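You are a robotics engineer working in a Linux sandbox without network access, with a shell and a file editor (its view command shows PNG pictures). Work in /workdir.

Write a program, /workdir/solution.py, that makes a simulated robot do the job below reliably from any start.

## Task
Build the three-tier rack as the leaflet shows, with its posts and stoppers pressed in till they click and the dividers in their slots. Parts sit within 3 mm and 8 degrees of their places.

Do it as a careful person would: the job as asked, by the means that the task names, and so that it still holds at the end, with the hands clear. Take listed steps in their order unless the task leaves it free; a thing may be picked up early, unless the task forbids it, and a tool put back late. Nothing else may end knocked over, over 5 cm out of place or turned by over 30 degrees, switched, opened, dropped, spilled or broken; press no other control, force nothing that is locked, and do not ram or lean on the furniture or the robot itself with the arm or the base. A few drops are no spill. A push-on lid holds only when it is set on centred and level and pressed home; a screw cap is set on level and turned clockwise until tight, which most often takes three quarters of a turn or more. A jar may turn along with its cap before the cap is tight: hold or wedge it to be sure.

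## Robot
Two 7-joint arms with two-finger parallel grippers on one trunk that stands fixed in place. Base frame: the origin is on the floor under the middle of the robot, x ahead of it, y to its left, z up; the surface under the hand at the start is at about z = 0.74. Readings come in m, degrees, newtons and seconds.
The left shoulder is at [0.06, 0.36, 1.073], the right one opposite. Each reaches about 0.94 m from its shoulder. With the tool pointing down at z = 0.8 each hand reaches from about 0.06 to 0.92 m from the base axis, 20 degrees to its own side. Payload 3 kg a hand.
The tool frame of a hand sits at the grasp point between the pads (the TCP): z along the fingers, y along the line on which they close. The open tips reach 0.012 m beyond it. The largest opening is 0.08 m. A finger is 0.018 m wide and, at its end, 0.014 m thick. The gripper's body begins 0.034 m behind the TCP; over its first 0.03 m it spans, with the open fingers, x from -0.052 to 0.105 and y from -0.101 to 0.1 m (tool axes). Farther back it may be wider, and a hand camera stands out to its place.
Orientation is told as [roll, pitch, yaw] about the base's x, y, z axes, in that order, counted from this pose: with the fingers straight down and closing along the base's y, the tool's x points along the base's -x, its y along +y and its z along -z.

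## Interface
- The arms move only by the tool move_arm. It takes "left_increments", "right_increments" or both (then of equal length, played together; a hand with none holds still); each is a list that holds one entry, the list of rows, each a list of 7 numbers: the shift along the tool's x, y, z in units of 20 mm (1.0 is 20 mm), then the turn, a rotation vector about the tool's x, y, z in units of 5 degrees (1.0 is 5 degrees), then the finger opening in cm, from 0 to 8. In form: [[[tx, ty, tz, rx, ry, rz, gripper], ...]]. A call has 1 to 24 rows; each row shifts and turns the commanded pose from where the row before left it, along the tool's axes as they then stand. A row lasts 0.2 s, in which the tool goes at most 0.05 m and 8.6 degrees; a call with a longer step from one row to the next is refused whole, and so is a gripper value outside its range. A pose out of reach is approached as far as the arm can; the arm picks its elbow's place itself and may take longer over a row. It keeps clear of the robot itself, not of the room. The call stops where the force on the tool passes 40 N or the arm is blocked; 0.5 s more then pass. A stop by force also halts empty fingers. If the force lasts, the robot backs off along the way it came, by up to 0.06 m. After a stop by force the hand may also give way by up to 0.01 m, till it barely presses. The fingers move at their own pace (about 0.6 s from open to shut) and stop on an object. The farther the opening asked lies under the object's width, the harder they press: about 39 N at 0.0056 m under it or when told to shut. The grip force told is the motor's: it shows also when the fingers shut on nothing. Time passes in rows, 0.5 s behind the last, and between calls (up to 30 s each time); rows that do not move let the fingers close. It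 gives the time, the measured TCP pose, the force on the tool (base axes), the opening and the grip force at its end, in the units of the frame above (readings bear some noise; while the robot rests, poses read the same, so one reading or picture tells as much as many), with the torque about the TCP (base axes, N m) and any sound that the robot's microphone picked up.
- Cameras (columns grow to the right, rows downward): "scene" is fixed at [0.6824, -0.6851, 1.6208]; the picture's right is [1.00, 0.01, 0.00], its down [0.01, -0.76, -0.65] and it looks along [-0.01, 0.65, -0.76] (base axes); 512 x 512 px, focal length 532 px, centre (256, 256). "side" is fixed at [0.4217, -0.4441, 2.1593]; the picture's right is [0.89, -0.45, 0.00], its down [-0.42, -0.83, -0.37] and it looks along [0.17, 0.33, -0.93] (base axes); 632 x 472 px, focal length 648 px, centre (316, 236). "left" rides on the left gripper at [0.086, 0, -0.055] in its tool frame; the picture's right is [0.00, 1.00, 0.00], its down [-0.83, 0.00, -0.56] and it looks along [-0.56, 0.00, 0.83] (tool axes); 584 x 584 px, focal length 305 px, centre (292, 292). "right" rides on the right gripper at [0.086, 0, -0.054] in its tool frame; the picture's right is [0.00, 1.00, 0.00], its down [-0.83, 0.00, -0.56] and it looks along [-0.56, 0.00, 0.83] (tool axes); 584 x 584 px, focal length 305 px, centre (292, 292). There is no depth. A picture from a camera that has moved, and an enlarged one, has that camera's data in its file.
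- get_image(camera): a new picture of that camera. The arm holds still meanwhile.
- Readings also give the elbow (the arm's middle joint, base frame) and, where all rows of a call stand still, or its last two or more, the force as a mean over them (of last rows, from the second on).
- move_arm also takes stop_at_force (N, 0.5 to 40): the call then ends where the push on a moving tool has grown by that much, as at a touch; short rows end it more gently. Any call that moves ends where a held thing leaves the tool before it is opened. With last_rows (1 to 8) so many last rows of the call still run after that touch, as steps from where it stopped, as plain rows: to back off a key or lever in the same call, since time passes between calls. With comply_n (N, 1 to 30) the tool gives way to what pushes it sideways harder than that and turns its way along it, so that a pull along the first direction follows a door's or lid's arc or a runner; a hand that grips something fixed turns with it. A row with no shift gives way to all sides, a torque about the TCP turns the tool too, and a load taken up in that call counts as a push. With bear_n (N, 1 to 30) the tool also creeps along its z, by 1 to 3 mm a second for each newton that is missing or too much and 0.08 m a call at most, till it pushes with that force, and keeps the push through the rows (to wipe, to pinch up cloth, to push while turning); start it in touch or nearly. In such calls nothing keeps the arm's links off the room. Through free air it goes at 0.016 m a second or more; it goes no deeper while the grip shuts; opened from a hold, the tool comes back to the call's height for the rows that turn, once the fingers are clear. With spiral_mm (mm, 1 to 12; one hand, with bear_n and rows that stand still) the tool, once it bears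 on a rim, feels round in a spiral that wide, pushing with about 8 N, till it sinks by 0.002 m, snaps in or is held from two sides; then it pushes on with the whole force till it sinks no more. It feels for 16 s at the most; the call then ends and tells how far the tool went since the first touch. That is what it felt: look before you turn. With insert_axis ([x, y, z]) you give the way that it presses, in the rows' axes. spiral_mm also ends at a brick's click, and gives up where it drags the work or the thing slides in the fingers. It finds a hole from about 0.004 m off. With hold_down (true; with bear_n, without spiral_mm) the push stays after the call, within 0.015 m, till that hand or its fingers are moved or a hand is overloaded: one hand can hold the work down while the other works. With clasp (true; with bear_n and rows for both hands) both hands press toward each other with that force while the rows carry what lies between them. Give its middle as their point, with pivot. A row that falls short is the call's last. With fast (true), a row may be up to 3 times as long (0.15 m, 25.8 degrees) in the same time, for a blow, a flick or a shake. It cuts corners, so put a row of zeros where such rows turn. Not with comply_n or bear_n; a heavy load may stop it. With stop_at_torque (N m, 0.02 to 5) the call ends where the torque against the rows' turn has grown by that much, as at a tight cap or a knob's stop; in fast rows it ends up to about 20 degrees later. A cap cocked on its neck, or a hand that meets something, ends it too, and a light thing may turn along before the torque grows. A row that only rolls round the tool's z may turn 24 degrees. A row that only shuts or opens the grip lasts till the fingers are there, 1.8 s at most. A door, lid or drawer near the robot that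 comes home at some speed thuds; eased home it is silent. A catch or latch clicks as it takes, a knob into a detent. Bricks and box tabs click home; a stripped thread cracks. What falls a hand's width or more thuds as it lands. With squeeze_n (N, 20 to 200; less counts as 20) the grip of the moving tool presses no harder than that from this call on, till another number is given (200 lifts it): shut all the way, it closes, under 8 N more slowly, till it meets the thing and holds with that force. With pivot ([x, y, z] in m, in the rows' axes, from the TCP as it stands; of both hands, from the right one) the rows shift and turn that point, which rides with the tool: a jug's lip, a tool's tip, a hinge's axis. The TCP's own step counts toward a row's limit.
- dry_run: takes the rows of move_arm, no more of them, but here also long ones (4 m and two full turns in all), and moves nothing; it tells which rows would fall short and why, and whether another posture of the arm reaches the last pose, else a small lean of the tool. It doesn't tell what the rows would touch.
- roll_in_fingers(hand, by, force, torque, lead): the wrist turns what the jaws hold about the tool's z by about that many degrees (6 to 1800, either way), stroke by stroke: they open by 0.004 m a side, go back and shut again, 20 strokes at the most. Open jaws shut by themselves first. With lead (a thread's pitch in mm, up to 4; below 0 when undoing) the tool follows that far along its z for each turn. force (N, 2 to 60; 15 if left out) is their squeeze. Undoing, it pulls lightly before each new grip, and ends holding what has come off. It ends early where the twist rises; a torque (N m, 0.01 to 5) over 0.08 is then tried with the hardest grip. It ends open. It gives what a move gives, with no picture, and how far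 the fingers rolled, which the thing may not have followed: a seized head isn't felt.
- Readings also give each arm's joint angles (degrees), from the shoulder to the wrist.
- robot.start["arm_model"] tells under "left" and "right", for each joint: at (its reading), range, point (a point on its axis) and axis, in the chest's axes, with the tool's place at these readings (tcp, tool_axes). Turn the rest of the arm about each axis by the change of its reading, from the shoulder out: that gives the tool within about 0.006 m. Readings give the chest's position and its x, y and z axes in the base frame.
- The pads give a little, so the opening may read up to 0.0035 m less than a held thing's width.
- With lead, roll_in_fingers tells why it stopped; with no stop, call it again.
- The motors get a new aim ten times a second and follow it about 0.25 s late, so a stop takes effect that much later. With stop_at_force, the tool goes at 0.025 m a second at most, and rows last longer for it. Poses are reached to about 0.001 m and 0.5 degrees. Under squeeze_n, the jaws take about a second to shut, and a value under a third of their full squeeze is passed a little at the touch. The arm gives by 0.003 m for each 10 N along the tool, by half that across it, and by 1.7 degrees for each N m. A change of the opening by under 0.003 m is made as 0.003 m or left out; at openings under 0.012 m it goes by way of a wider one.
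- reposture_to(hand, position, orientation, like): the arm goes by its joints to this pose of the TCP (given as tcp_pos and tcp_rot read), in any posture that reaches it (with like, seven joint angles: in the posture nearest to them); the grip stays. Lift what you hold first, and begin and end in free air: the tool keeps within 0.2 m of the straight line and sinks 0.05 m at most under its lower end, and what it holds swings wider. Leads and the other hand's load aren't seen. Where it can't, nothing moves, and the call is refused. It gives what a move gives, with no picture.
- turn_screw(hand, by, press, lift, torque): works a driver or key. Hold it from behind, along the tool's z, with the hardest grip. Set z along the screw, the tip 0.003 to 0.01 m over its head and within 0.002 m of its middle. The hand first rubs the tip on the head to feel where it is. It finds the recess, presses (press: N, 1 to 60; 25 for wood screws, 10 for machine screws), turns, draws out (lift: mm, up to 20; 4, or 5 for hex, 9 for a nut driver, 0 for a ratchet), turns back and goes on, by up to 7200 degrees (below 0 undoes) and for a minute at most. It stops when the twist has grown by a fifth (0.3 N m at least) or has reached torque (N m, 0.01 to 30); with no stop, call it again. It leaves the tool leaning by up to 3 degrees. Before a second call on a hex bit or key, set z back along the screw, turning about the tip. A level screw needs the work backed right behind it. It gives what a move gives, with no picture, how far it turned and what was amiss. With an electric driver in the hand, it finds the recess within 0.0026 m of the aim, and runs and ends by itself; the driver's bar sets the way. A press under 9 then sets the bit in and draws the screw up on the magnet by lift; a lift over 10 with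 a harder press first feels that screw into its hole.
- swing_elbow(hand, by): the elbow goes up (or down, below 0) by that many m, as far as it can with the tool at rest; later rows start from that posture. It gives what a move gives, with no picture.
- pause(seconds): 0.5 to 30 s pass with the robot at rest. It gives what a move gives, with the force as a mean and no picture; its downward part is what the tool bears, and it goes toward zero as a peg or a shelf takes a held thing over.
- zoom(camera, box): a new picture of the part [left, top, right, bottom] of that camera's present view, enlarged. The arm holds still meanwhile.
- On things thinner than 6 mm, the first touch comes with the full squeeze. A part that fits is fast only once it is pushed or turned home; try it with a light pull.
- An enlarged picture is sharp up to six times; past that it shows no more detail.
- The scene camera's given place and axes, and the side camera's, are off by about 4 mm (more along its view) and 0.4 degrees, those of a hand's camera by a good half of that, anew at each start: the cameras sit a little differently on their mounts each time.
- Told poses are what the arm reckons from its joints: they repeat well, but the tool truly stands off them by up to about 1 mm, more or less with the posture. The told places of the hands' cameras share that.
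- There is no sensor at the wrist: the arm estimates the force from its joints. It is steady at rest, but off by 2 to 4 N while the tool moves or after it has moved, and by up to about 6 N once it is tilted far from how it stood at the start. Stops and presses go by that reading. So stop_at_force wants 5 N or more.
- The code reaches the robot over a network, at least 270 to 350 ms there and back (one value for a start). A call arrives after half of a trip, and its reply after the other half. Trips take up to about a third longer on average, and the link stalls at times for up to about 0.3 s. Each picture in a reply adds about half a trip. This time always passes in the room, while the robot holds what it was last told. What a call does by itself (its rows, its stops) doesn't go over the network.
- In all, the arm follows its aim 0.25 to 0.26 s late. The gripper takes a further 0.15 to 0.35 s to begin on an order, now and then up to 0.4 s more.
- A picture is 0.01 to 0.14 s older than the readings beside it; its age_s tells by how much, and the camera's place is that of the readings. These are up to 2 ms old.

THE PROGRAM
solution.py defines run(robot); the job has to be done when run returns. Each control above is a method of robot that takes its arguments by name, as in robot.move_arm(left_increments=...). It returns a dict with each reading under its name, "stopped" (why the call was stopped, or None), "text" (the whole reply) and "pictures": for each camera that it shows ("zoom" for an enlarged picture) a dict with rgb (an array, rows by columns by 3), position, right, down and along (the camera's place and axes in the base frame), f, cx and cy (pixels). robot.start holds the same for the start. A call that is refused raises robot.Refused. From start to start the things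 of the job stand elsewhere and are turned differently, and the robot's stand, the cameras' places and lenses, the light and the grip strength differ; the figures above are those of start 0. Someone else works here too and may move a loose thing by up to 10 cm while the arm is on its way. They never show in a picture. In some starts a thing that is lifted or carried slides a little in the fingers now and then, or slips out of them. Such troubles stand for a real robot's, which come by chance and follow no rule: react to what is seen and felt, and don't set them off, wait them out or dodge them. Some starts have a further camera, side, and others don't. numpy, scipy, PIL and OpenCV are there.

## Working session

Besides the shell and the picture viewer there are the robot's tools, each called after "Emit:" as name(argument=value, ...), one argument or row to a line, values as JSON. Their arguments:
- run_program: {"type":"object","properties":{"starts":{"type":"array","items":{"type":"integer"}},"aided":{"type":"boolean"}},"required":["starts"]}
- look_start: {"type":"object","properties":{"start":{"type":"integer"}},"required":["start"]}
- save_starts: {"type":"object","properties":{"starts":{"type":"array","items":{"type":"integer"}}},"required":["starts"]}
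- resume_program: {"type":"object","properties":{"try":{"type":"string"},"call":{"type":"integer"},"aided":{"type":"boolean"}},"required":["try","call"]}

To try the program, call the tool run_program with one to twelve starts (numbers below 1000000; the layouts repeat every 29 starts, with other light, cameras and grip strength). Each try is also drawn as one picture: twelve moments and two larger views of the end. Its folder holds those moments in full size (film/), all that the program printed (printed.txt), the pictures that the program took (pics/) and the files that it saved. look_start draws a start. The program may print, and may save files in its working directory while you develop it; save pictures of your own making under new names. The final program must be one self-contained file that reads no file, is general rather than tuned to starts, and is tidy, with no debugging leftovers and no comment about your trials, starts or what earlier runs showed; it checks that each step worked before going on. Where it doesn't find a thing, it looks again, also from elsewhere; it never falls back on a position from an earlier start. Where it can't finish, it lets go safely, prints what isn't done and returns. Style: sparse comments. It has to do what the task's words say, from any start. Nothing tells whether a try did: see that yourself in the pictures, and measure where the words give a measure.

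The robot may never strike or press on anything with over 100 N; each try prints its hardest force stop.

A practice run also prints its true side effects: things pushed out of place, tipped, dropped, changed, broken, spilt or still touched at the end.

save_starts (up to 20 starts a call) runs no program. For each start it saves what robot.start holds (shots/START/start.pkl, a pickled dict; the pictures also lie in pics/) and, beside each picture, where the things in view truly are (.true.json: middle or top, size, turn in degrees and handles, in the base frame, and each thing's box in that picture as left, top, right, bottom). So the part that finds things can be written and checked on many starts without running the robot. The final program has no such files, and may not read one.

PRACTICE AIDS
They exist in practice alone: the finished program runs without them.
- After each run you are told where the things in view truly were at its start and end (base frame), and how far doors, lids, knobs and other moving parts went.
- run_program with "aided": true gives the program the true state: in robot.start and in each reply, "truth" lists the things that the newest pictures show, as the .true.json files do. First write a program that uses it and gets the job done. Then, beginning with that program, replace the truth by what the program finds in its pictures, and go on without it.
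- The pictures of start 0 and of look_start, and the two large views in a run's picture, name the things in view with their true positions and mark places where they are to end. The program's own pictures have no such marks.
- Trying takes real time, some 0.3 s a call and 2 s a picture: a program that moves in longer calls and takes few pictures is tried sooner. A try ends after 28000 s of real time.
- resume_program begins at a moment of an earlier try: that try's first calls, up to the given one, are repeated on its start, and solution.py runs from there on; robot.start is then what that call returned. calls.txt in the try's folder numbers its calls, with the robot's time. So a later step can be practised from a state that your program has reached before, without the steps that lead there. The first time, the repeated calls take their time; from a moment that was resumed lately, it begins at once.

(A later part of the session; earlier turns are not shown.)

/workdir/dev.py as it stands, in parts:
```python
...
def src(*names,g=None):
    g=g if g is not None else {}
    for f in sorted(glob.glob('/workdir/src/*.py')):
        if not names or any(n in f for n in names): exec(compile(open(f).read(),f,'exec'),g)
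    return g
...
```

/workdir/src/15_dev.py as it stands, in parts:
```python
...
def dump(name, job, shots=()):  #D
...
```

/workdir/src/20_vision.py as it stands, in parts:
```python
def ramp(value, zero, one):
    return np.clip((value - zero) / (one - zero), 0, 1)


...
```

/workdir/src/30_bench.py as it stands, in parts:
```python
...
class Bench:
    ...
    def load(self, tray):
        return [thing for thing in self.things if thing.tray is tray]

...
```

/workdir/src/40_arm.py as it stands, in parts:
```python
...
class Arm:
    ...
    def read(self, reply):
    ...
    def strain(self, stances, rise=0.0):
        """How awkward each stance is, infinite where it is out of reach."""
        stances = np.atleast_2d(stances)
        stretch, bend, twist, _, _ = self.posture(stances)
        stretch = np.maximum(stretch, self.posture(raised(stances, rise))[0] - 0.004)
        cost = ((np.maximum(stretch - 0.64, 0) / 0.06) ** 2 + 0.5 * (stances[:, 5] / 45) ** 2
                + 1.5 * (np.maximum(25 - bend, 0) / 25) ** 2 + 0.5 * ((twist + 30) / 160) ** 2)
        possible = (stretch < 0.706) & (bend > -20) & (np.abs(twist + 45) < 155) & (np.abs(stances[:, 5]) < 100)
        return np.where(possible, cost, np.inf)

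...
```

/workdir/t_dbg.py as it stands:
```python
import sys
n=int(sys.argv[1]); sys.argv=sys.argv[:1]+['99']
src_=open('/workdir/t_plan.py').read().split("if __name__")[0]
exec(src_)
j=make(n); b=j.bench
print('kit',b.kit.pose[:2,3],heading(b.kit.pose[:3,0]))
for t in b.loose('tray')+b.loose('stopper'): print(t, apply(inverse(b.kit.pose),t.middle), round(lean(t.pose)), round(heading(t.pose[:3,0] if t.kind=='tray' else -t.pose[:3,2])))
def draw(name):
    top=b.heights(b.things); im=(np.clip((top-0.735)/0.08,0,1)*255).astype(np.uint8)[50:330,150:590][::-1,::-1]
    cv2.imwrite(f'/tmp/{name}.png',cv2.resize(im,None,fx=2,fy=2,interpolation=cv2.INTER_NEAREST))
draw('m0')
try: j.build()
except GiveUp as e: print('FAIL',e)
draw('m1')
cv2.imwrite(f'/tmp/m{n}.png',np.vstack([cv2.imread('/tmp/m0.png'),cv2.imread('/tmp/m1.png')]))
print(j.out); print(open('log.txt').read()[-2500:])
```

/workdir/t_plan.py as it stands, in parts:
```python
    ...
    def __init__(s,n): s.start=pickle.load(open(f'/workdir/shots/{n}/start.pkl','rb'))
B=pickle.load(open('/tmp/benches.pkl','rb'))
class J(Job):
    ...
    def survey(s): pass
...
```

Emit:
run_program(
  starts=[43,44,45,47,49,53,54,55,56],
)

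```text
start 43: the program ran to its end; ended at 136 s after 72 calls; force stops 0; side effects: none; picture: runs/014_start43/film.png
truly, at the start (base frame, m): lavender rack tray middle [0.768, -0.006, 0.769], turned -88.0 degrees; pink rack tray middle [0.802, 0.254, 0.769], turned 99.0 degrees; teal rack tray middle [0.788, -0.307, 0.769], turned -91.0 degrees; yellow divider middle [0.626, -0.229, 0.769], turned -91.0 degrees; yellow divider middle [0.626, -0.281, 0.769], turned -91.0 degrees; yellow divider middle [0.625, -0.333, 0.769], turned -91.0 degrees; yellow divider middle [0.624, -0.385, 0.769], turned -91.0 degrees; white rack post middle [0.599, 0.317, 0.796], turned 179.0 degrees; white rack post middle [0.598, 0.265, 0.796], turned 179.0 degrees; white rack post middle [0.597, 0.213, 0.796], turned 179.0 degrees; white rack post middle [0.596, 0.161, 0.796], turned 179.0 degrees; white rack post middle [0.654, 0.316, 0.796], turned 179.0 degrees; white rack post middle [0.653, 0.264, 0.796], turned 179.0 degrees; white rack post middle [0.652, 0.212, 0.796], turned 179.0 degrees; white rack post middle [0.651, 0.16, 0.796], turned 179.0 degrees; white corner stopper middle [0.634, -0.191, 0.76], turned -100.0 degrees
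truly, at the end (base frame, m): lavender rack tray middle [0.768, -0.006, 0.769], turned -88.0 degrees; pink rack tray middle [0.802, 0.254, 0.769], turned 99.0 degrees; teal rack tray middle [0.788, -0.307, 0.769], turned -91.0 degrees; yellow divider middle [0.626, -0.229, 0.769], turned -91.0 degrees; yellow divider middle [0.626, -0.281, 0.769], turned -91.0 degrees; yellow divider middle [0.625, -0.333, 0.769], turned -91.0 degrees; yellow divider middle [0.624, -0.385, 0.769], turned -91.0 degrees; white rack post middle [0.599, 0.317, 0.796], turned 179.0 degrees; white rack post middle [0.598, 0.265, 0.796], turned 179.0 degrees; white rack post middle [0.597, 0.213, 0.796], turned 179.0 degrees; white rack post middle [0.596, 0.161, 0.796], turned 179.0 degrees; white rack post middle [0.654, 0.316, 0.796], turned 179.0 degrees; white rack post middle [0.653, 0.264, 0.796], turned 179.0 degrees; white rack post middle [0.652, 0.212, 0.796], turned 179.0 degrees; white rack post middle [0.651, 0.16, 0.796], turned 179.0 degrees; white corner stopper middle [0.634, -0.191, 0.76], turned -100.0 degrees
{'tray': 0, 'post': 0, 'divider': 0, 'stopper': 0} 49.5

start 44: the program ran to its end; ended at 159 s after 81 calls; force stops 0; side effects: none; picture: runs/014_start44/film.png
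truly, at the start (base frame, m): lavender rack tray middle [0.742, -0.075, 0.769], turned -95.0 degrees; pink rack tray middle [0.795, 0.205, 0.769], turned -91.0 degrees; teal rack tray middle [0.798, -0.343, 0.769], turned -91.0 degrees; yellow divider middle [0.637, -0.264, 0.769], turned -91.0 degrees; yellow divider middle [0.636, -0.316, 0.769], turned -91.0 degrees; yellow divider middle [0.635, -0.368, 0.769], turned -91.0 degrees; yellow divider middle [0.634, -0.42, 0.769], turned -91.0 degrees; white rack post middle [0.611, 0.281, 0.796], turned 179.0 degrees; white rack post middle [0.61, 0.229, 0.796], turned 179.0 degrees; white rack post middle [0.609, 0.177, 0.796], turned 179.0 degrees; white rack post middle [0.608, 0.125, 0.796], turned 179.0 degrees; white rack post middle [0.666, 0.28, 0.796], turned 179.0 degrees; white rack post middle [0.665, 0.228, 0.796], turned 179.0 degrees; white rack post middle [0.664, 0.176, 0.796], turned 179.0 degrees; white rack post middle [0.663, 0.124, 0.796], turned 179.0 degrees; white corner stopper middle [0.854, -0.114, 0.76], turned -77.0 degrees
truly, at the end (base frame, m): lavender rack tray middle [0.742, -0.075, 0.769], turned -95.0 degrees; pink rack tray middle [0.795, 0.205, 0.769], turned -91.0 degrees; teal rack tray middle [0.798, -0.343, 0.769], turned -91.0 degrees; yellow divider middle [0.637, -0.264, 0.769], turned -91.0 degrees; yellow divider middle [0.636, -0.316, 0.769], turned -91.0 degrees; yellow divider middle [0.635, -0.368, 0.769], turned -91.0 degrees; yellow divider middle [0.634, -0.42, 0.769], turned -91.0 degrees; white rack post middle [0.611, 0.281, 0.796], turned 179.0 degrees; white rack post middle [0.61, 0.229, 0.796], turned 179.0 degrees; white rack post middle [0.609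, 0.177, 0.796], turned 179.0 degrees; white rack post middle [0.608, 0.125, 0.796], turned 179.0 degrees; white rack post middle [0.666, 0.28, 0.796], turned 179.0 degrees; white rack post middle [0.665, 0.228, 0.796], turned 179.0 degrees; white rack post middle [0.664, 0.176, 0.796], turned 179.0 degrees; white rack post middle [0.663, 0.124, 0.796], turned 179.0 degrees; white corner stopper middle [0.854, -0.114, 0.76], turned -77.0 degrees
{'tray': 0, 'post': 0, 'divider': 0, 'stopper': 0} 83.4

start 45: the program ran to its end; ended at 49 s after 22 calls; force stops 0; side effects: none; picture: runs/014_start45/film.png
truly, at the start (base frame, m): lavender rack tray middle [0.747, -0.048, 0.769], turned -89.0 degrees; pink rack tray middle [0.79, 0.228, 0.769], turned 89.0 degrees; teal rack tray middle [0.801, -0.325, 0.769], turned 85.0 degrees; yellow divider middle [0.632, -0.239, 0.769], turned -89.0 degrees; yellow divider middle [0.632, -0.291, 0.769], turned -89.0 degrees; yellow divider middle [0.633, -0.343, 0.769], turned -89.0 degrees; yellow divider middle [0.634, -0.395, 0.769], turned -89.0 degrees; white rack post middle [0.588, 0.305, 0.796], turned -179.0 degrees; white rack post middle [0.588, 0.253, 0.796], turned -179.0 degrees; white rack post middle [0.589, 0.201, 0.796], turned -179.0 degrees; white rack post middle [0.59, 0.149, 0.796], turned -179.0 degrees; white rack post middle [0.643, 0.306, 0.796], turned -179.0 degrees; white rack post middle [0.643, 0.254, 0.796], turned -179.0 degrees; white rack post middle [0.644, 0.202, 0.796], turned -179.0 degrees; white rack post middle [0.645, 0.15, 0.796], turned -179.0 degrees; white corner stopper middle [0.549, 0.038, 0.753], turned 155.0 degrees
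truly, at the end (base frame, m): lavender rack tray middle [0.747, -0.048, 0.769], turned -89.0 degrees; pink rack tray middle [0.79, 0.228, 0.769], turned 89.0 degrees; teal rack tray middle [0.801, -0.325, 0.769], turned 85.0 degrees; yellow divider middle [0.632, -0.239, 0.769], turned -89.0 degrees; yellow divider middle [0.632, -0.291, 0.769], turned -89.0 degrees; yellow divider middle [0.633, -0.343, 0.769], turned -89.0 degrees; yellow divider middle [0.634, -0.395, 0.769], turned -89.0 degrees; white rack post middle [0.588, 0.305, 0.796], turned -179.0 degrees; white rack post middle [0.588, 0.253, 0.796], turned -179.0 degrees; white rack post middle [0.589, 0.201, 0.796], turned -179.0 degrees; white rack post middle [0.59, 0.149, 0.796], turned -179.0 degrees; white rack post middle [0.643, 0.306, 0.796], turned -179.0 degrees; white rack post middle [0.643, 0.254, 0.796], turned -179.0 degrees; white rack post middle [0.644, 0.202, 0.796], turned -179.0 degrees; white rack post middle [0.645, 0.15, 0.796], turned -179.0 degrees; white corner stopper middle [0.549, 0.038, 0.753], turned 155.0 degrees
{'tray': 0, 'post': 0, 'divider': 0, 'stopper': 0} 48.8

start 47: the program ran to its end; ended at 133 s after 72 calls; force stops 0; side effects: none; picture: runs/014_start47/film.png
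truly, at the start (base frame, m): lavender rack tray middle [0.813, -0.053, 0.769], turned 13.0 degrees; pink rack tray middle [0.837, 0.183, 0.769], turned -91.0 degrees; teal rack tray middle [0.837, -0.347, 0.769], turned -91.0 degrees; yellow divider middle [0.675, -0.27, 0.769], turned -91.0 degrees; yellow divider middle [0.674, -0.322, 0.769], turned -91.0 degrees; yellow divider middle [0.673, -0.374, 0.769], turned -91.0 degrees; yellow divider middle [0.673, -0.426, 0.769], turned -91.0 degrees; white rack post middle [0.646, 0.276, 0.796], turned 179.0 degrees; white rack post middle [0.645, 0.224, 0.796], turned 179.0 degrees; white rack post middle [0.644, 0.172, 0.796], turned 179.0 degrees; white rack post middle [0.643, 0.12, 0.796], turned 179.0 degrees; white rack post middle [0.701, 0.275, 0.796], turned 179.0 degrees; white rack post middle [0.7, 0.223, 0.796], turned 179.0 degrees; white rack post middle [0.699, 0.171, 0.796], turned 179.0 degrees; white rack post middle [0.698, 0.119, 0.796], turned 179.0 degrees; white corner stopper middle [0.581, -0.132, 0.75], turned -173.0 degrees
truly, at the end (base frame, m): lavender rack tray middle [0.813, -0.053, 0.769], turned 13.0 degrees; pink rack tray middle [0.837, 0.183, 0.769], turned -91.0 degrees; teal rack tray middle [0.837, -0.347, 0.769], turned -91.0 degrees; yellow divider middle [0.675, -0.27, 0.769], turned -91.0 degrees; yellow divider middle [0.674, -0.322, 0.769], turned -91.0 degrees; yellow divider middle [0.673, -0.374, 0.769], turned -91.0 degrees; yellow divider middle [0.673, -0.426, 0.769], turned -91.0 degrees; white rack post middle [0.646, 0.276, 0.796], turned 179.0 degrees; white rack post middle [0.645, 0.224, 0.796], turned 179.0 degrees; white rack post middle [0.644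, 0.172, 0.796], turned 179.0 degrees; white rack post middle [0.643, 0.12, 0.796], turned 179.0 degrees; white rack post middle [0.701, 0.275, 0.796], turned 179.0 degrees; white rack post middle [0.7, 0.223, 0.796], turned 179.0 degrees; white rack post middle [0.699, 0.171, 0.796], turned 179.0 degrees; white rack post middle [0.698, 0.119, 0.796], turned 179.0 degrees; white corner stopper middle [0.581, -0.132, 0.75], turned -173.0 degrees
{'tray': 0, 'post': 0, 'divider': 0, 'stopper': 0} 48.5

start 49: the program ran to its end; ended at 43 s after 20 calls; force stops 0; side effects: none; picture: runs/014_start49/film.png
truly, at the start (base frame, m): lavender rack tray middle [0.803, 0.065, 0.769], turned -89.0 degrees; pink rack tray middle [0.898, 0.376, 0.769], turned 178.0 degrees; teal rack tray middle [0.854, -0.199, 0.769], turned -89.0 degrees; yellow divider middle [0.689, -0.127, 0.769], turned -89.0 degrees; yellow divider middle [0.691, -0.179, 0.769], turned -89.0 degrees; yellow divider middle [0.692, -0.231, 0.769], turned -89.0 degrees; yellow divider middle [0.693, -0.283, 0.769], turned -89.0 degrees; white rack post middle [0.641, 0.417, 0.796], turned -179.0 degrees; white rack post middle [0.642, 0.365, 0.796], turned -179.0 degrees; white rack post middle [0.643, 0.313, 0.796], turned -179.0 degrees; white rack post middle [0.644, 0.261, 0.796], turned -179.0 degrees; white rack post middle [0.696, 0.418, 0.796], turned -179.0 degrees; white rack post middle [0.697, 0.366, 0.796], turned -179.0 degrees; white rack post middle [0.698, 0.314, 0.796], turned -179.0 degrees; white rack post middle [0.699, 0.262, 0.796], turned -179.0 degrees; white corner stopper middle [0.649, 0.215, 0.76], turned -105.0 degrees
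truly, at the end (base frame, m): lavender rack tray middle [0.803, 0.065, 0.769], turned -89.0 degrees; pink rack tray middle [0.898, 0.376, 0.769], turned 178.0 degrees; teal rack tray middle [0.854, -0.199, 0.769], turned -89.0 degrees; yellow divider middle [0.689, -0.127, 0.769], turned -89.0 degrees; yellow divider middle [0.691, -0.179, 0.769], turned -89.0 degrees; yellow divider middle [0.692, -0.231, 0.769], turned -89.0 degrees; yellow divider middle [0.693, -0.283, 0.769], turned -89.0 degrees; white rack post middle [0.641, 0.417, 0.796], turned -179.0 degrees; white rack post middle [0.642, 0.365, 0.796], turned -179.0 degrees; white rack post middle [0.643, 0.313, 0.796], turned -179.0 degrees; white rack post middle [0.644, 0.261, 0.796], turned -179.0 degrees; white rack post middle [0.696, 0.418, 0.796], turned -179.0 degrees; white rack post middle [0.697, 0.366, 0.796], turned -179.0 degrees; white rack post middle [0.698, 0.314, 0.796], turned -179.0 degrees; white rack post middle [0.699, 0.262, 0.796], turned -179.0 degrees; white corner stopper middle [0.649, 0.215, 0.76], turned -105.0 degrees
{'tray': 0, 'post': 0, 'divider': 0, 'stopper': 0} 42.7

start 53: the program ran to its end; ended at 41 s after 20 calls; force stops 0; side effects: none; picture: runs/014_start53/film.png
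truly, at the start (base frame, m): lavender rack tray middle [0.732, -0.048, 0.769], turned -88.0 degrees; pink rack tray middle [0.795, 0.267, 0.769], turned 177.0 degrees; teal rack tray middle [0.785, -0.311, 0.769], turned -88.0 degrees; yellow divider middle [0.62, -0.241, 0.769], turned -88.0 degrees; yellow divider middle [0.621, -0.293, 0.769], turned -88.0 degrees; yellow divider middle [0.623, -0.345, 0.769], turned -88.0 degrees; yellow divider middle [0.624, -0.397, 0.769], turned -88.0 degrees; white rack post middle [0.567, 0.303, 0.796], turned -178.0 degrees; white rack post middle [0.569, 0.251, 0.796], turned -178.0 degrees; white rack post middle [0.57, 0.199, 0.796], turned -178.0 degrees; white rack post middle [0.572, 0.147, 0.796], turned -178.0 degrees; white rack post middle [0.622, 0.304, 0.796], turned -178.0 degrees; white rack post middle [0.624, 0.252, 0.796], turned -178.0 degrees; white rack post middle [0.625, 0.2, 0.796], turned -178.0 degrees; white rack post middle [0.627, 0.148, 0.796], turned -178.0 degrees; white corner stopper middle [0.544, -0.214, 0.76], turned -172.0 degrees
truly, at the end (base frame, m): lavender rack tray middle [0.732, -0.048, 0.769], turned -88.0 degrees; pink rack tray middle [0.795, 0.267, 0.769], turned 177.0 degrees; teal rack tray middle [0.785, -0.311, 0.769], turned -88.0 degrees; yellow divider middle [0.62, -0.241, 0.769], turned -88.0 degrees; yellow divider middle [0.621, -0.293, 0.769], turned -88.0 degrees; yellow divider middle [0.623, -0.345, 0.769], turned -88.0 degrees; yellow divider middle [0.624, -0.397, 0.769], turned -88.0 degrees; white rack post middle [0.567, 0.303, 0.796], turned -178.0 degrees; white rack post middle [0.569, 0.251, 0.796], turned -178.0 degrees; white rack post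 middle [0.57, 0.199, 0.796], turned -178.0 degrees; white rack post middle [0.572, 0.147, 0.796], turned -178.0 degrees; white rack post middle [0.622, 0.304, 0.796], turned -178.0 degrees; white rack post middle [0.624, 0.252, 0.796], turned -178.0 degrees; white rack post middle [0.625, 0.2, 0.796], turned -178.0 degrees; white rack post middle [0.627, 0.148, 0.796], turned -178.0 degrees; white corner stopper middle [0.544, -0.214, 0.76], turned -172.0 degrees
{'tray': 0, 'post': 0, 'divider': 0, 'stopper': 0} 40.6

start 54: the program ran to its end; ended at 40 s after 20 calls; force stops 0; side effects: none; picture: runs/014_start54/film.png
truly, at the start (base frame, m): lavender rack tray middle [0.734, -0.043, 0.769], turned -91.0 degrees; pink rack tray middle [0.793, 0.291, 0.769], turned 1.0 degrees; teal rack tray middle [0.774, -0.309, 0.769], turned -91.0 degrees; yellow divider middle [0.613, -0.231, 0.769], turned -91.0 degrees; yellow divider middle [0.612, -0.283, 0.769], turned -91.0 degrees; yellow divider middle [0.611, -0.335, 0.769], turned -91.0 degrees; yellow divider middle [0.61, -0.387, 0.769], turned -91.0 degrees; white rack post middle [0.585, 0.314, 0.796], turned 179.0 degrees; white rack post middle [0.584, 0.262, 0.796], turned 179.0 degrees; white rack post middle [0.583, 0.21, 0.796], turned 179.0 degrees; white rack post middle [0.582, 0.158, 0.796], turned 179.0 degrees; white rack post middle [0.64, 0.313, 0.796], turned 179.0 degrees; white rack post middle [0.639, 0.261, 0.796], turned 179.0 degrees; white rack post middle [0.638, 0.209, 0.796], turned 179.0 degrees; white rack post middle [0.637, 0.157, 0.796], turned 179.0 degrees; white corner stopper middle [0.543, -0.189, 0.76], turned 75.0 degrees
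truly, at the end (base frame, m): lavender rack tray middle [0.734, -0.043, 0.769], turned -91.0 degrees; pink rack tray middle [0.793, 0.291, 0.769], turned 1.0 degrees; teal rack tray middle [0.774, -0.309, 0.769], turned -91.0 degrees; yellow divider middle [0.613, -0.231, 0.769], turned -91.0 degrees; yellow divider middle [0.612, -0.283, 0.769], turned -91.0 degrees; yellow divider middle [0.611, -0.335, 0.769], turned -91.0 degrees; yellow divider middle [0.61, -0.387, 0.769], turned -91.0 degrees; white rack post middle [0.585, 0.314, 0.796], turned 179.0 degrees; white rack post middle [0.584, 0.262, 0.796], turned 179.0 degrees; white rack post middle [0.583, 0.21, 0.796], turned 179.0 degrees; white rack post middle [0.582, 0.158, 0.796], turned 179.0 degrees; white rack post middle [0.64, 0.313, 0.796], turned 179.0 degrees; white rack post middle [0.639, 0.261, 0.796], turned 179.0 degrees; white rack post middle [0.638, 0.209, 0.796], turned 179.0 degrees; white rack post middle [0.637, 0.157, 0.796], turned 179.0 degrees; white corner stopper middle [0.543, -0.189, 0.76], turned 75.0 degrees
{'tray': 0, 'post': 0, 'divider': 0, 'stopper': 0} 39.5

start 55: the program ran to its end; ended at 49 s after 22 calls; force stops 0; side effects: none; picture: runs/014_start55/film.png
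truly, at the start (base frame, m): lavender rack tray middle [0.748, -0.003, 0.769], turned 162.0 degrees; pink rack tray middle [0.768, 0.274, 0.769], turned -90.0 degrees; teal rack tray middle [0.775, -0.308, 0.769], turned 98.0 degrees; yellow divider middle [0.61, -0.18, 0.769], turned -90.0 degrees; yellow divider middle [0.61, -0.232, 0.769], turned -90.0 degrees; yellow divider middle [0.61, -0.284, 0.769], turned -90.0 degrees; yellow divider middle [0.609, -0.336, 0.769], turned -90.0 degrees; white rack post middle [0.575, 0.365, 0.796], turned 180.0 degrees; white rack post middle [0.575, 0.313, 0.796], turned 180.0 degrees; white rack post middle [0.575, 0.261, 0.796], turned 180.0 degrees; white rack post middle [0.575, 0.209, 0.796], turned 180.0 degrees; white rack post middle [0.63, 0.365, 0.796], turned 180.0 degrees; white rack post middle [0.63, 0.313, 0.796], turned 180.0 degrees; white rack post middle [0.63, 0.261, 0.796], turned 180.0 degrees; white rack post middle [0.63, 0.209, 0.796], turned 180.0 degrees; white corner stopper middle [0.574, 0.039, 0.767], turned 126.0 degrees
truly, at the end (base frame, m): lavender rack tray middle [0.748, -0.003, 0.769], turned 162.0 degrees; pink rack tray middle [0.768, 0.274, 0.769], turned -90.0 degrees; teal rack tray middle [0.775, -0.308, 0.769], turned 98.0 degrees; yellow divider middle [0.61, -0.18, 0.769], turned -90.0 degrees; yellow divider middle [0.61, -0.232, 0.769], turned -90.0 degrees; yellow divider middle [0.61, -0.284, 0.769], turned -90.0 degrees; yellow divider middle [0.609, -0.336, 0.769], turned -90.0 degrees; white rack post middle [0.575, 0.365, 0.796], turned 180.0 degrees; white rack post middle [0.575, 0.313, 0.796], turned 180.0 degrees; white rack post middle [0.575, 0.261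, 0.796], turned 180.0 degrees; white rack post middle [0.575, 0.209, 0.796], turned 180.0 degrees; white rack post middle [0.63, 0.365, 0.796], turned 180.0 degrees; white rack post middle [0.63, 0.313, 0.796], turned 180.0 degrees; white rack post middle [0.63, 0.261, 0.796], turned 180.0 degrees; white rack post middle [0.63, 0.209, 0.796], turned 180.0 degrees; white corner stopper middle [0.574, 0.039, 0.767], turned 126.0 degrees
{'tray': 0, 'post': 0, 'divider': 0, 'stopper': 0} 48.5

start 56: the program ran to its end; ended at 159 s after 80 calls; force stops 0; side effects: none; picture: runs/014_start56/film.png
truly, at the start (base frame, m): lavender rack tray middle [0.821, 0.002, 0.769], turned -18.0 degrees; pink rack tray middle [0.842, 0.272, 0.769], turned -93.0 degrees; teal rack tray middle [0.825, -0.258, 0.769], turned -93.0 degrees; yellow divider middle [0.665, -0.175, 0.769], turned -93.0 degrees; yellow divider middle [0.663, -0.227, 0.769], turned -93.0 degrees; yellow divider middle [0.66, -0.279, 0.769], turned -93.0 degrees; yellow divider middle [0.658, -0.331, 0.769], turned -93.0 degrees; white rack post middle [0.653, 0.371, 0.796], turned 177.0 degrees; white rack post middle [0.651, 0.319, 0.796], turned 177.0 degrees; white rack post middle [0.648, 0.267, 0.796], turned 177.0 degrees; white rack post middle [0.646, 0.215, 0.796], turned 177.0 degrees; white rack post middle [0.708, 0.368, 0.796], turned 177.0 degrees; white rack post middle [0.705, 0.316, 0.796], turned 177.0 degrees; white rack post middle [0.703, 0.265, 0.796], turned 177.0 degrees; white rack post middle [0.701, 0.213, 0.796], turned 177.0 degrees; white corner stopper middle [0.607, -0.093, 0.76], turned 97.0 degrees
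truly, at the end (base frame, m): lavender rack tray middle [0.821, 0.002, 0.769], turned -18.0 degrees; pink rack tray middle [0.842, 0.272, 0.769], turned -93.0 degrees; teal rack tray middle [0.825, -0.258, 0.769], turned -93.0 degrees; yellow divider middle [0.665, -0.175, 0.769], turned -93.0 degrees; yellow divider middle [0.663, -0.227, 0.769], turned -93.0 degrees; yellow divider middle [0.66, -0.279, 0.769], turned -93.0 degrees; yellow divider middle [0.658, -0.331, 0.769], turned -93.0 degrees; white rack post middle [0.653, 0.371, 0.796], turned 177.0 degrees; white rack post middle [0.651, 0.319, 0.796], turned 177.0 degrees; white rack post middle [0.648, 0.267, 0.796], turned 177.0 degrees; white rack post middle [0.646, 0.215, 0.796], turned 177.0 degrees; white rack post middle [0.708, 0.368, 0.796], turned 177.0 degrees; white rack post middle [0.705, 0.316, 0.796], turned 177.0 degrees; white rack post middle [0.703, 0.265, 0.796], turned 177.0 degrees; white rack post middle [0.701, 0.213, 0.796], turned 177.0 degrees; white corner stopper middle [0.607, -0.093, 0.76], turned 97.0 degrees
{'tray': 0, 'post': 0, 'divider': 0, 'stopper': 0} 75.7
```

```bash
cd /workdir && grep -A200 LIM runs/014_start43/log.txt | awk 'NR%3!=2' | cut -c1-230 | head -50; for s in 44 56; do echo == $s; grep -v '^      t' runs/014_start$s/log.txt | grep -v LIM; done
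```

```text
LIM 0.69
      t75 r (0.8988 -0.6658 0.8987 -19.8 -0.2 -45.3) err [0.1, -0.5, -1.3] [0.2, -0.2, -0.3] F [-0.9, 0.6, -1.8] w 0.0801 q [-14, 66, -9, 59, 21, 11, -13]   
LIM 0.7
      t77 r (0.9082 -0.6689 0.8990 -19.9 -0.2 -45.3) err [0.1, -0.1, -1.0] [0.1, -0.2, -0.3] F [-0.9, 0.4, -1.8] w 0.0801 q [-14, 69, -10, 53, 20, 14, -11]   
LIM 0.706
      t80 r (0.9138 -0.6711 0.8996 -19.8 -0.1 -44.8) err [0.1, -0.3, -0.4] [0.2, -0.1, 0.2] F [-1.2, -0.6, -2.1] w 0.0801 q [-14, 71, -11, 48, 19, 17, -10]   
LIM 0.711
      t82 r (0.9191 -0.6727 0.8997 -20.2 0.2 -45.1) err [0.2, 0.0, -0.3] [-0.2, 0.2, -0.1] F [-0.5, 1.1, -1.3] w 0.0801 q [-14, 74, -11, 44, 19, 18, -8]   
LIM 0.715
      t85 r (0.9223 -0.6739 0.8995 -20.3 0.1 -45.1) err [-0.4, 0.2, -0.5] [-0.3, 0.1, -0.1] F [-1.7, 1.0, -1.2] w 0.0801 q [-15, 76, -12, 39, 18, 20, -7]   
LIM 0.718
      t87 r (0.9255 -0.6754 0.8991 -19.7 -0.4 -45.1) err [0.0, -0.3, -0.9] [0.3, -0.4, -0.1] F [-0.3, 0.6, -2.1] w 0.0801 q [-16, 80, -12, 32, 17, 24, -6]   
LIM 0.721
      t90 r (0.9265 -0.6753 0.9002 -19.7 0.0 -44.9) err [-1.8, 0.8, 0.2] [0.3, 0.0, 0.1] F [-0.8, -0.5, -1.6] w 0.0801 q [-17, 83, -10, 26, 14, 27, -4]   
LIM 0.7
      t93 r (0.9072 -0.6680 0.9000 -20.0 0.1 -45.1) err [-0.9, 0.8, 0.0] [0.0, 0.1, -0.1] F [-0.5, 0.7, -3.1] w 0.0801 q [-14, 68, -10, 54, 20, 14, -11]   
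LIM 0.69
      t96 r (0.8759 -0.6567 0.9004 -20.0 0.0 -30.0) err [-0.2, 0.4, 0.4] [0.0, 0.0, 0.0] F [-0.9, 0.2, -0.6] w 0.0801 q [-12, 61, -13, 59, 17, 31, -8]   
LIM 0.7
      t99 r (0.8851 -0.6608 0.8996 -20.0 0.0 -30.0) err [-0.4, -0.2, -0.4] [0.0, 0.0, 0.0] F [-1.1, 0.6, -2.3] w 0.0801 q [-13, 64, -13, 53, 17, 33, -7]   
LIM 0.706
      t101 r (0.8912 -0.6627 0.8997 -20.0 0.0 -30.0) err [0.0, -0.1, -0.3] [0.0, 0.0, 0.0] F [-0.5, 0.1, -2.1] w 0.0801 q [-13, 67, -13, 48, 17, 36, -6]   
LIM 0.711
      t104 r (0.8959 -0.6648 0.8995 -20.1 -0.1 -30.0) err [0.0, -0.5, -0.5] [-0.1, -0.1, -0.0] F [-0.4, 1.9, -1.1] w 0.0801 q [-14, 70, -13, 44, 16, 38, -6]   
LIM 0.715
      t106 r (0.9000 -0.6656 0.9004 -20.0 0.0 -30.0) err [0.4, 0.1, 0.4] [0.0, 0.0, 0.0] F [-0.8, -0.9, -0.8] w 0.0801 q [-15, 72, -13, 39, 16, 40, -5]   
LIM 0.718
      t108 r (0.9028 -0.6665 0.9002 -20.0 0.0 -30.0) err [0.3, 0.2, 0.2] [0.0, 0.0, 0.0] F [-0.2, 0.8, -0.9] w 0.0801 q [-15, 75, -13, 33, 16, 42, -4]   
LIM 0.721
      t111 r (0.9035 -0.6670 0.9001 -20.0 -0.1 -30.0) err [-1.8, 0.7, 0.1] [0.0, -0.1, -0.0] F [-1.1, -0.3, -1.3] w 0.0801 q [-17, 80, -11, 24, 12, 46, -2]   
LIM 0.7
      t114 r (0.8864 -0.6606 0.8999 -20.0 -0.2 -30.0) err [0.9, -0.0, -0.1] [-0.0, -0.2, -0.0] F [-1.2, 0.7, -0.3] w 0.0801 q [-14, 65, -11, 52, 15, 34, -6]   
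LIM 0.69
      t118 r (0.9145 -0.6718 0.9999 -19.8 0.0 -69.9) err [0.3, -0.8, -0.1] [0.2, 0.0, 0.1] F [-1.1, 0.6, -3.5] w 0.0801 q [-21, 65, 7, 59, 15, -14, -20]   
LIM 0.7
      t120 r (0.9241 -0.6751 1.0003 -19.8 0.0 -69.9) err [0.5, -0.7, 0.3] [0.2, 0.0, 0.1] F [-1.0, 1.5, -4.0] w 0.0801 q [-20, 68, 4, 52, 16, -11, -19]   
LIM 0.706
      t123 r (0.9297 -0.6765 1.0001 -20.3 0.0 -69.9) err [-0.0, 0.1, 0.1] [-0.3, 0.0, 0.1] F [-1.1, 1.9, -4.6] w 0.0801 q [-18, 70, 1, 48, 17, -8, -17]   
LIM 0.711
      t125 r (0.9340 -0.6783 0.9998 -19.8 0.0 -70.0) err [-0.4, 0.0, -0.2] [0.2, 0.0, -0.0] F [-0.9, 1.5, -3.4] w 0.0801 q [-18, 73, 1, 43, 17, -6, -17]   
LIM 0.715
      t128 r (0.9381 -0.6803 1.0000 -20.3 0.0 -70.0) err [-0.1, -0.6, 0.0] [-0.3, 0.0, -0.0] F [-1.1, 0.6, -4.0] w 0.0801 q [-17, 76, -4, 38, 18, -4, -13]   
LIM 0.718
      t130 r (0.9412 -0.6806 0.9998 -19.8 0.0 -70.0) err [0.2, 0.1, -0.2] [0.2, 0.0, -0.0] F [-1.9, 1.2, -3.7] w 0.0801 q [-17, 79, -4, 32, 17, -1, -12]   
LIM 0.721
      t133 r (0.9423 -0.6813 1.0004 -19.8 0.0 -70.0) err [-1.5, 0.5, 0.4] [0.2, 0.0, -0.0] F [-0.4, 1.4, -4.6] w 0.0801 q [-20, 82, -1, 26, 3, 2, -2]   
LIM 0.7
      t136 r (0.9249 -0.6747 1.0001 -19.9 0.0 -70.2) err [1.3, -0.3, 0.1] [0.1, 0.0, -0.2] F [-0.5, 1.9, -3.7] w 0.0801 q [-20, 68, 0, 53, 1, -11, -1]   
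== 44
bench {'tray': 3, 'post': 8, 'divider': 4, 'stopper': 3} kit [ 0.6047 -0.0736] leaflet [ 0.9686 -0.1142] doubts 3
    lavender tray [ 0.7426 -0.0755  0.7694] lean 0 head 85.5
    pink tray [0.7956 0.2044 0.7694] lean 0 head 89.3
    teal tray [ 0.7987 -0.3428  0.7693] lean 0 head 88.8
    white stopper [ 0.6274 -0.2173  0.7601] lean 98 head -160.7
    white stopper [0.6012 0.0623 0.7601] lean 95 head 22.4
    white stopper [ 0.8668 -0.0656  0.7607] lean 89 head 69.3
search [ 0.942 -0.328] {'tray': 0, 'post': 0, 'divider': 0, 'stopper': 1}
   stray stopper 2408 [ 0.9056 -0.546   0.7815] [84.0, 112.0, 96.0] 0.16 [ 0.9051 -0.5513  0.7639] lean 117
   stray stopper 103 [ 0.8566 -0.1308  0.7742] [16.0, 32.0, 64.0] 0.82 [ 0.8532 -0.1072  0.7589] lean 92
   stray stopper 62 [ 0.925  -0.4225  0.9375] [20.0, 16.0, 32.0] 0.20 [ 0.9241 -0.4319  0.9328] lean 75
   stray stopper 43 [ 0.8177 -0.2472  0.7843] [96.0, 8.0, 20.0] 0.00 [ 0.8126 -0.2592  0.7764] lean 21
   stray stopper 33 [ 0.6863 -0.1794  0.8141] [32.0, 40.0, 32.0] 0.10 [ 0.6854 -0.179   0.8155] lean 87
   picture v001_search
   found white stopper [ 0.8532 -0.1072  0.7589] lean 92
bench {'tray': 3, 'post': 8, 'divider': 4, 'stopper': 4} kit [ 0.6047 -0.0736] leaflet [ 0.9686 -0.1142] doubts 4
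    lavender tray [ 0.7426 -0.0755  0.7694] lean 0 head 85.5
    pink tray [0.7956 0.2044 0.7694] lean 0 head 89.3
    teal tray [ 0.7987 -0.3428  0.7693] lean 0 head 88.8
    white stopper [ 0.6274 -0.2173  0.7601] lean 98 head -160.7
    white stopper [0.6012 0.0623 0.7601] lean 95 head 22.4
    white stopper [ 0.8668 -0.0656  0.7607] lean 89 head 69.3
    white stopper [ 0.8532 -0.1072  0.7589] lean 92 head -77.5
== 56
bench {'tray': 3, 'post': 7, 'divider': 4, 'stopper': 4} kit [0.6368 0.0162] leaflet [ 0.9815 -0.2281] doubts 3
    lavender tray [0.8214 0.0016 0.769 ] lean 0 head 161.9
    pink tray [0.8419 0.272  0.7688] lean 0 head 87.4
    teal tray [ 0.8244 -0.258   0.769 ] lean 0 head 87.4
    white stopper [0.5806 0.0177 0.7505] lean 90 head 144.1
    white stopper [0.6822 0.0121 0.7598] lean 90 head -170.5
    white stopper [ 0.6075 -0.0996  0.7601] lean 89 head 97.4
    white stopper [ 0.61 -0.14  0.76] lean 90 head 12.5
search [0.652 0.37 ] {'tray': 0, 'post': 1, 'divider': 0, 'stopper': 0}
   stray post 1842 [0.7689 0.4805 0.7779] [240.0, 104.0, 108.0] 0.03 [0.7627 0.4907 0.7906] lean 120
   stray post 451 [0.6534 0.3714 0.8011] [20.0, 20.0, 84.0] 0.94 [0.6532 0.3707 0.7971] lean 0
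   stray post 249 [0.9055 0.2325 0.8311] [36.0, 52.0, 20.0] 0.05 [0.9061 0.2238 0.8338] lean 62
   stray post 248 [0.7167 0.158  0.8675] [88.0, 96.0, 44.0] 0.35 [0.7235 0.1606 0.8698] lean 73
   stray post 197 [0.7281 0.4522 0.7669] [116.0, 12.0, 56.0] 0.29 [0.7479 0.4596 0.7352] lean 91
   picture v001_search
   found white post [0.6532 0.3707 0.7971] lean 0
bench {'tray': 3, 'post': 8, 'divider': 4, 'stopper': 4} kit [0.6368 0.0162] leaflet [ 0.9815 -0.2281] doubts 4
    lavender tray [0.8214 0.0016 0.769 ] lean 0 head 161.9
    pink tray [0.8419 0.272  0.7688] lean 0 head 87.4
    teal tray [ 0.8244 -0.258   0.769 ] lean 0 head 87.4
    white stopper [0.5806 0.0177 0.7505] lean 90 head 144.1
    white stopper [0.6822 0.0121 0.7598] lean 90 head -170.5
    white stopper [ 0.6075 -0.0996  0.7601] lean 89 head 97.4
    white stopper [ 0.61 -0.14  0.76] lean 90 head 12.5
```

```bash
cd /workdir && cat > sub.py <<'EOF'
def sub(f,a,b):
    import glob
    f=glob.glob(f'/workdir/src/{f}*')[0]
    s=open(f).read(); assert s.count(a)==1,(f,s.count(a),a); open(f,'w').write(s.replace(a,b))
EOF
python3 - <<'EOF'
from sub import sub
sub('40','''        cost = ((np.maximum(stretch - 0.64, 0) / 0.06) ** 2 + 0.5 * (stances[:, 5] / 45) ** 2
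                + 1.5''','''        cost = ((np.maximum(stretch - 0.64, 0) / 0.06) ** 2 + 2 * ramp(stretch, 0.7, 0.717) + 0.5 * (stances[:, 5] / 45) ** 2
                + 1.5''')
sub('40','(stretch < 0.706)','(stretch < 0.717)')
from dev import *
G=src(); B=pickle.load(open('/tmp/benches.pkl','rb'))
for f in glob.glob('runs/01[34]_start*/survey.pkl'):
    n=int(f.split('start')[1].split('/')[0])%29
    b=G['undump'](f)[0].bench
    B[n]=([(t.kind,t.colour,t.pose) for t in b.things],b.kit.pose,b.leaflet.pose,b.bare)
pickle.dump(B,open('/tmp/benches.pkl','wb')); pickle.dump(B,open('/workdir/benches.pkl','wb')); print(sorted(B))
EOF
sed -i 's#/tmp/benches.pkl#/workdir/benches.pkl#' t_plan.py
(timeout 2500 python3 t_plan.py 17 22 0 1 2 3 4 5 6 7 8 9 10 11 > /tmp/p1.txt 2>&1 &) ; (timeout 2500 python3 t_plan.py 12 13 14 15 16 18 19 20 21 23 24 25 26 27 28 > /tmp/p2.txt 2>&1 &); sleep 570; cat /tmp/p1.txt /tmp/p2.txt
```

```text
[0, 1, 2, 3, 4, 5, 6, 7, 8, 9, 10, 11, 12, 13, 14, 15, 16, 17, 18, 19, 20, 21, 22, 23, 24, 25, 26, 27, 28]
Trying again, as no stopper can be brought to its place.
17 B 37s . . . . . . . . . . . . . . sR2.7(0,-90) s*R3.3(35,35) sR1.8(24,-66) FAIL
Trying again, as no stopper can be brought to its place.
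22 B 78s s*R5.7(24,40) . . . . . . tL2.3(12,12) . . . . . . . sR0.4(0,0) sR2.2(45,-45) sL3.4(45,-60) FAIL
0 B 47s . . . . . . . . . . . . . dR2.2(24,24) s*L3.3(0,1) sL1.6(45,-45) s*R3.1(0,-1) sR1.8(45,-45) s*L3.9(-12,-12) sL2.3(24,-66) s*R3.2(0,8) sR2.2(24,-66)
Trying again, as no post can be brought to its place.
1 B 22s s*R1.4(-12,-13) t*R0.6(-12,-12) dR2.2(24,24) . . pR3.6(-35,-35) . . tL2.2(24,24) . pL4.0(0,-0) pL5.3(-24,-24) FAIL
2 B 42s s*R2.1(-12,-12) s*R2.6(35,34) t*L1.3(-12,-12) . . . . . . . . . . . . . . sR1.8(45,-45) sL2.1(45,-45) s*L2.9(0,-0) sL2.3(35,-55) s*R7.1(-24,-41) sR2.2(24,-66)
3 B 66s . . . . . . . . . . . . . . s*L1.6(0,2) sL1.9(24,-66) s*R3.5(-12,-13) sR1.8(45,-45) s*R3.7(35,35) sL2.1(35,-55) s*L6.1(-12,-11) sR1.9(45,-45)
4 B 49s s*R1.5(12,11) s*R2.5(0,1) t*R0.0(-0,-0) s*R9.4(35,36) . . . . . . . . . . . . . . sR1.6(35,-55) sR2.0(24,-66) sR3.0(24,-66) s*L2.6(12,12) sL1.9(45,-45)
5 B 59s s*R1.6(12,12) s*L2.5(-12,-13) . . . . . . . . . . . . . . sR1.8(45,-45) sR2.0(45,-45) s*R2.1(35,36) sL1.6(45,-45) s*L4.1(0,-1) sL2.3(24,-66)
6 B 66s t*R0.2(-12,-12) . . . s*L3.4(-24,-24) . . . . . . . . . . . sR1.8(45,-45) sL4.0(0,93) s*L3.4(24,24) sL1.9(45,-45) s*R4.6(35,35) sR2.2(45,-45)
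7 B 58s . . . . . . . . . . . . . . sL3.1(24,-70) s*L1.3(0,0) sR1.8(45,-45) s*R3.5(-12,-12) sR2.0(24,-66) s*L4.1(-24,-24) sL2.3(24,-66)
8 B 42s s*R2.4(35,35) s*L2.7(-12,-12) t*R0.2(-12,-12) . . . . . . . . . . . . . dL2.3(-24,-24) sR1.8(45,-45) sR2.3(-12,78) sR2.5(12,-78) s*R2.4(-24,-25) sL2.2(24,-66)
12 B 54s . . pR3.6(-24,-24) . . . . . . . . . . dR2.1(24,24) sR2.1(35,-55) s*L2.8(45,46) sL1.7(45,-45) s*L2.8(0,-0) sL2.0(45,-45) s*L2.2(0,1) sR2.5(45,-45)
13 B 54s s*R2.8(0,-0) t*R0.1(0,0) . . . . . . . . . . . . . dR2.7(-12,-12) sR1.4(35,-40) sR1.9(-24,66) sR2.6(35,-55) s*L3.5(-12,-11) sL1.9(45,-45)
14 B 37s . . . . . . . . . . . . . dR2.3(24,24) sR2.7(0,-89) sR2.9(-12,73) s*L3.7(35,35) sL2.3(24,-66) s*L2.7(24,24) sR2.6(24,-66)
15 B 34s s*R1.9(-24,-24) s*R9.6(-24,-25) s*R10.9(12,24) t*R0.0(0,0) . . . . . . . . . . . . . . sR1.8(45,-45) sR2.7(45,-45) sR2.9(0,90) s*R4.5(-12,-20) sL2.2(24,-66)
16 B 31s s*R1.8(0,-0) s*R9.2(-24,-25) t*R0.0(-0,0) s*L10.1(35,35) . . . . . . . . . . . . . . sR1.6(45,-45) sR1.8(45,-45) sL1.9(24,-66) sL3.0(45,-59)
Trying again, as no stopper can be brought to its place.
18 B 69s s*R2.0(24,25) t*R1.0(-0,0) . . . . . . . . . . . . . . sR1.8(45,-45) s*R0.9(0,2) sR1.9(45,-45) s*L2.9(-12,-12) sL2.3(24,-66) FAIL
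19 B 74s . . . . . . . . . . . . . . sR2.7(0,-90) s*L1.0(0,-1) sL1.5(45,-45) s*R2.6(12,12) sR1.7(45,-45) s*L3.3(45,44) sL2.3(24,-66)
20 B 41s s*L2.4(-12,-11) . t*L0.2(-12,-12) . pL3.7(45,45) . . . tL2.6(24,24) . . . . . . dR2.5(24,24) sR1.4(-24,-24) sL2.7(0,-89) sR3.1(-35,55) s*L1.3(-24,-25) sL2.0(35,-55)
21 B 56s s*L7.6(35,35) s*R3.7(24,24) s*R2.2(24,24) t*R2.7(0,0) . . . . . . . pR3.9(-35,-35) . . . tR2.0(-12,-12) . dR2.7(24,24) sR1.7(45,-45) sL2.5(35,-55) sR2.7(35,-55) s*L3.2(45,45) sL2.3(45,-45)
23 B 41s s*R0.7(12,12) . . . . . . . . . . . . . . sR1.7(35,-55) sL1.8(45,-47) sR3.0(0,-90) s*L3.6(45,44) sL2.3(24,-66)
24 B 50s . . . . . . . . . . . . . . sL3.2(-35,55) s*L2.6(-12,-11) sR1.8(45,-45) s*L1.7(-12,-12) sL2.2(35,-55) s*L7.3(-24,-24) sR3.2(-12,78)
```

```bash
cd /workdir; pgrep -af t_plan; tail -n +14 /tmp/p1.txt; tail -n +13 /tmp/p2.txt; (python3 t_dbg.py 1 > /tmp/d1.txt 2>&1 &); python3 t_dbg.py 18 | cut -c1-200 | grep -v '^   aim\|^STEP [pdt]'; cat /tmp/d1.txt | cut -c1-200
```

```text
8 B 42s s*R2.4(35,35) s*L2.7(-12,-12) t*R0.2(-12,-12) . . . . . . . . . . . . . dL2.3(-24,-24) sR1.8(45,-45) sR2.3(-12,78) sR2.5(12,-78) s*R2.4(-24,-25) sL2.2(24,-66)
9 B 56s . . pR3.6(-24,-24) . . . . . . . . . . . s*L2.1(0,0) sL1.7(45,-45) s*L1.8(-12,-9) sL1.9(45,-45) s*R2.4(-12,-13) sR2.3(24,-66) s*L1.5(0,-0) sL2.3(24,-66)
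Trying again, as no divider can be brought to its place.
10 B 41s s*R7.2(24,21) s*R0.5(0,0) s*R1.0(0,-0) t*R0.1(-0,-0) . . . . . . . . . . . . . FAIL
11 B 85s s*R3.2(-12,-13) . . . . . . . . . . . . . . sR1.8(45,-45) s*L2.5(24,24) sL1.6(45,-45) s*L3.6(-12,-12) sL2.5(24,-66) s*R2.8(0,-1) sR2.2(24,-66)
25 B 75s . . . . . . . . . . . . . . sL2.8(35,-56) s*L1.6(0,0) sL1.8(45,-45) s*L2.7(-12,-12) sR2.0(45,-45) s*R4.1(-24,-22) sL2.2(24,-66)
26 B 42s t*R0.5(12,12) . s*R2.4(24,24) t*L0.0(0,0) . . . . . . . . . . . . . sR1.6(45,-45) sL1.6(-24,-24) sL2.4(-24,-24) s*L2.1(24,24) sR2.6(0,-90)
27 B 50s s*L2.5(0,-0) t*L1.3(0,0) . . . . . . . . . . . . . . sR1.9(35,-55) s*L2.0(0,0) sL1.9(24,-66) s*L3.1(0,-1) sL2.3(24,-66) s*R2.6(12,12) sR2.2(45,-45)
28 B 46s s*R2.0(12,12) t*L1.4(-12,-12) . . . . pL3.9(-12,-12) pL3.8(-45,-45) . . . . . tR2.5(24,24) dL4.5(-35,-35) dR2.9(24,24) sR1.6(35,-55) sL3.7(0,90) s*L3.9(12,12) sL2.5(24,-66) s*L4.0(12,12) sR2.4(24,-66)
kit [ 0.6398 -0.0795] -0.831164727841042
lavender tray [0.172  0.029  0.0204] 0 13
pink tray [0.1929 0.2651 0.0202] 0 89
teal tray [ 0.2002 -0.265   0.0201] 0 89
white stopper [0.0207 0.1665 0.0117] 88 -36
white stopper [-0.0579 -0.0599  0.0036] 83 102
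white stopper [ 0.0748 -0.1096  0.0113] 89 120
white stopper [-0.0541 -0.1261  0.0029] 88 119
Trying again, as no stopper can be brought to its place.
FAIL trouble
['s*R2.0(24,25)', 't*R1.0(-0,0)', '.', '.', '.', '.', '.', '.', '.', '.', '.', '.', '.', '.', '.', '.', 'sR1.8(45,-45)', 's*R0.9(0,2)', 'sR1.9(45,-45)', 's*L2.9(-12,-12)', 'sL2.3(24,-66)']
site 6.01 1 7.1 [ 0.7526 -0.0611]
relay stopper 168 [1.1, 1.2, 1.3, 1.4, 1.4, 1.4, 1.4, 1.5] 2.0
site 0.84 1 4.84 [ 0.7526 -0.0611]
site 0.84 1 4.84 [ 0.7526 -0.0611]
STEP stopper teal [0.823  0.0369 0.985 ]
STEP stopper teal [0.823  0.0369 0.985 ]
relay stopper 168 [1.2, 1.5, 1.5, 1.5, 1.5, 1.6, 1.6, 1.6] 0.9
STEP stopper teal [0.823  0.0369 0.985 ]
relay stopper 168 [1.7, 1.7, 1.8, 1.8, 1.9, 1.9, 1.9, 1.9] 2.9
STEP stopper teal [ 0.8202 -0.1611  0.985 ]
TROUBLE no stopper can be brought to its place

kit [ 0.6837 -0.0853] -1.0484469039695767
lavender tray [ 0.1551 -0.0002  0.0203] 0 89
pink tray [0.1961 0.3101 0.0204] 0 103
teal tray [ 0.2001 -0.2654  0.02  ] 0 89
white stopper [0.019  0.133  0.0114] 89 96
white stopper [ 0.0856 -0.1457  0.0113] 90 -120
white stopper [ 0.0163 -0.1254  0.0113] 89 40
white stopper [-0.0481  0.2222  0.0026] 88 156
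Trying again, as no post can be brought to its place.
FAIL trouble
['s*R1.4(-12,-13)', 't*R0.6(-12,-12)', 'dR2.2(24,24)', '.', '.', 'pR3.6(-35,-35)', '.', '.', 'tL2.2(24,24)', '.', 'pL4.0(0,-0)', 'pL5.3(-24,-24)']
site 5.76 0 4.82 [ 0.8097 -0.0276]
relay stopper 168 [1.1, 1.1, 1.4, 1.4, 1.4, 1.4, 1.4, 1.4] 1.4
   aim (0.6739 -0.0835 0.7807 -20.0 0.0 -12.6) 0
   aim (0.7482 -0.0265 0.7790 89.0 0.0 -12.0) 0
STEP divider lavender [0.8103 0.0034 0.753 ]
   aim (0.8103 0.0034 0.7850 179.0 0.0 24.0) 0
site 3.14 0 3.14 [ 0.8097 -0.0276]
STEP divider lavender [ 0.8092 -0.0586  0.753 ]
   aim (0.8092 -0.0586 0.7850 -1.0 0.0 -12.0) 0
site 3.14 0 3.14 [ 0.8097 -0.0276]
STEP post lavender [0.8805 0.0701 0.775 ]
   aim (0.8805 0.0701 0.8440 -166.0 0.0 45.0) 0
STEP post lavender [ 0.8769 -0.1279  0.775 ]
   aim (0.8769 -0.1279 0.8440 44.0 -0.0 -35.0) 0
STEP post lavender [0.7426 0.0726 0.775 ]
   aim (0.7426 0.0726 0.8440 -46.0 0.0 0.0) 0
STEP post lavender [ 0.7389 -0.1254  0.775 ]
   aim (0.7389 -0.1254 0.8440 -196.0 0.0 24.0) 0
STEP tray lavender [ 0.8097 -0.0276  0.854 ]
   aim (0.8114 0.0639 0.8840 -181.0 0.0 24.0) 0
STEP post pink [0.8805 0.0701 0.88  ]
   aim (0.8805 0.0701 0.9490 -181.0 -0.0 45.0) 0
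STEP post pink [ 0.8769 -0.1279  0.88  ]
   aim (0.7426 0.0726 0.9490 -61.0 -0.0 -0.0) 0
STEP post pink [ 0.8769 -0.1279  0.88  ]
   aim (0.7389 -0.1254 0.9490 -46.0 -0.0 -24.0) 0
STEP post pink [ 0.8769 -0.1279  0.88  ]
TROUBLE no post can be brought to its place
```

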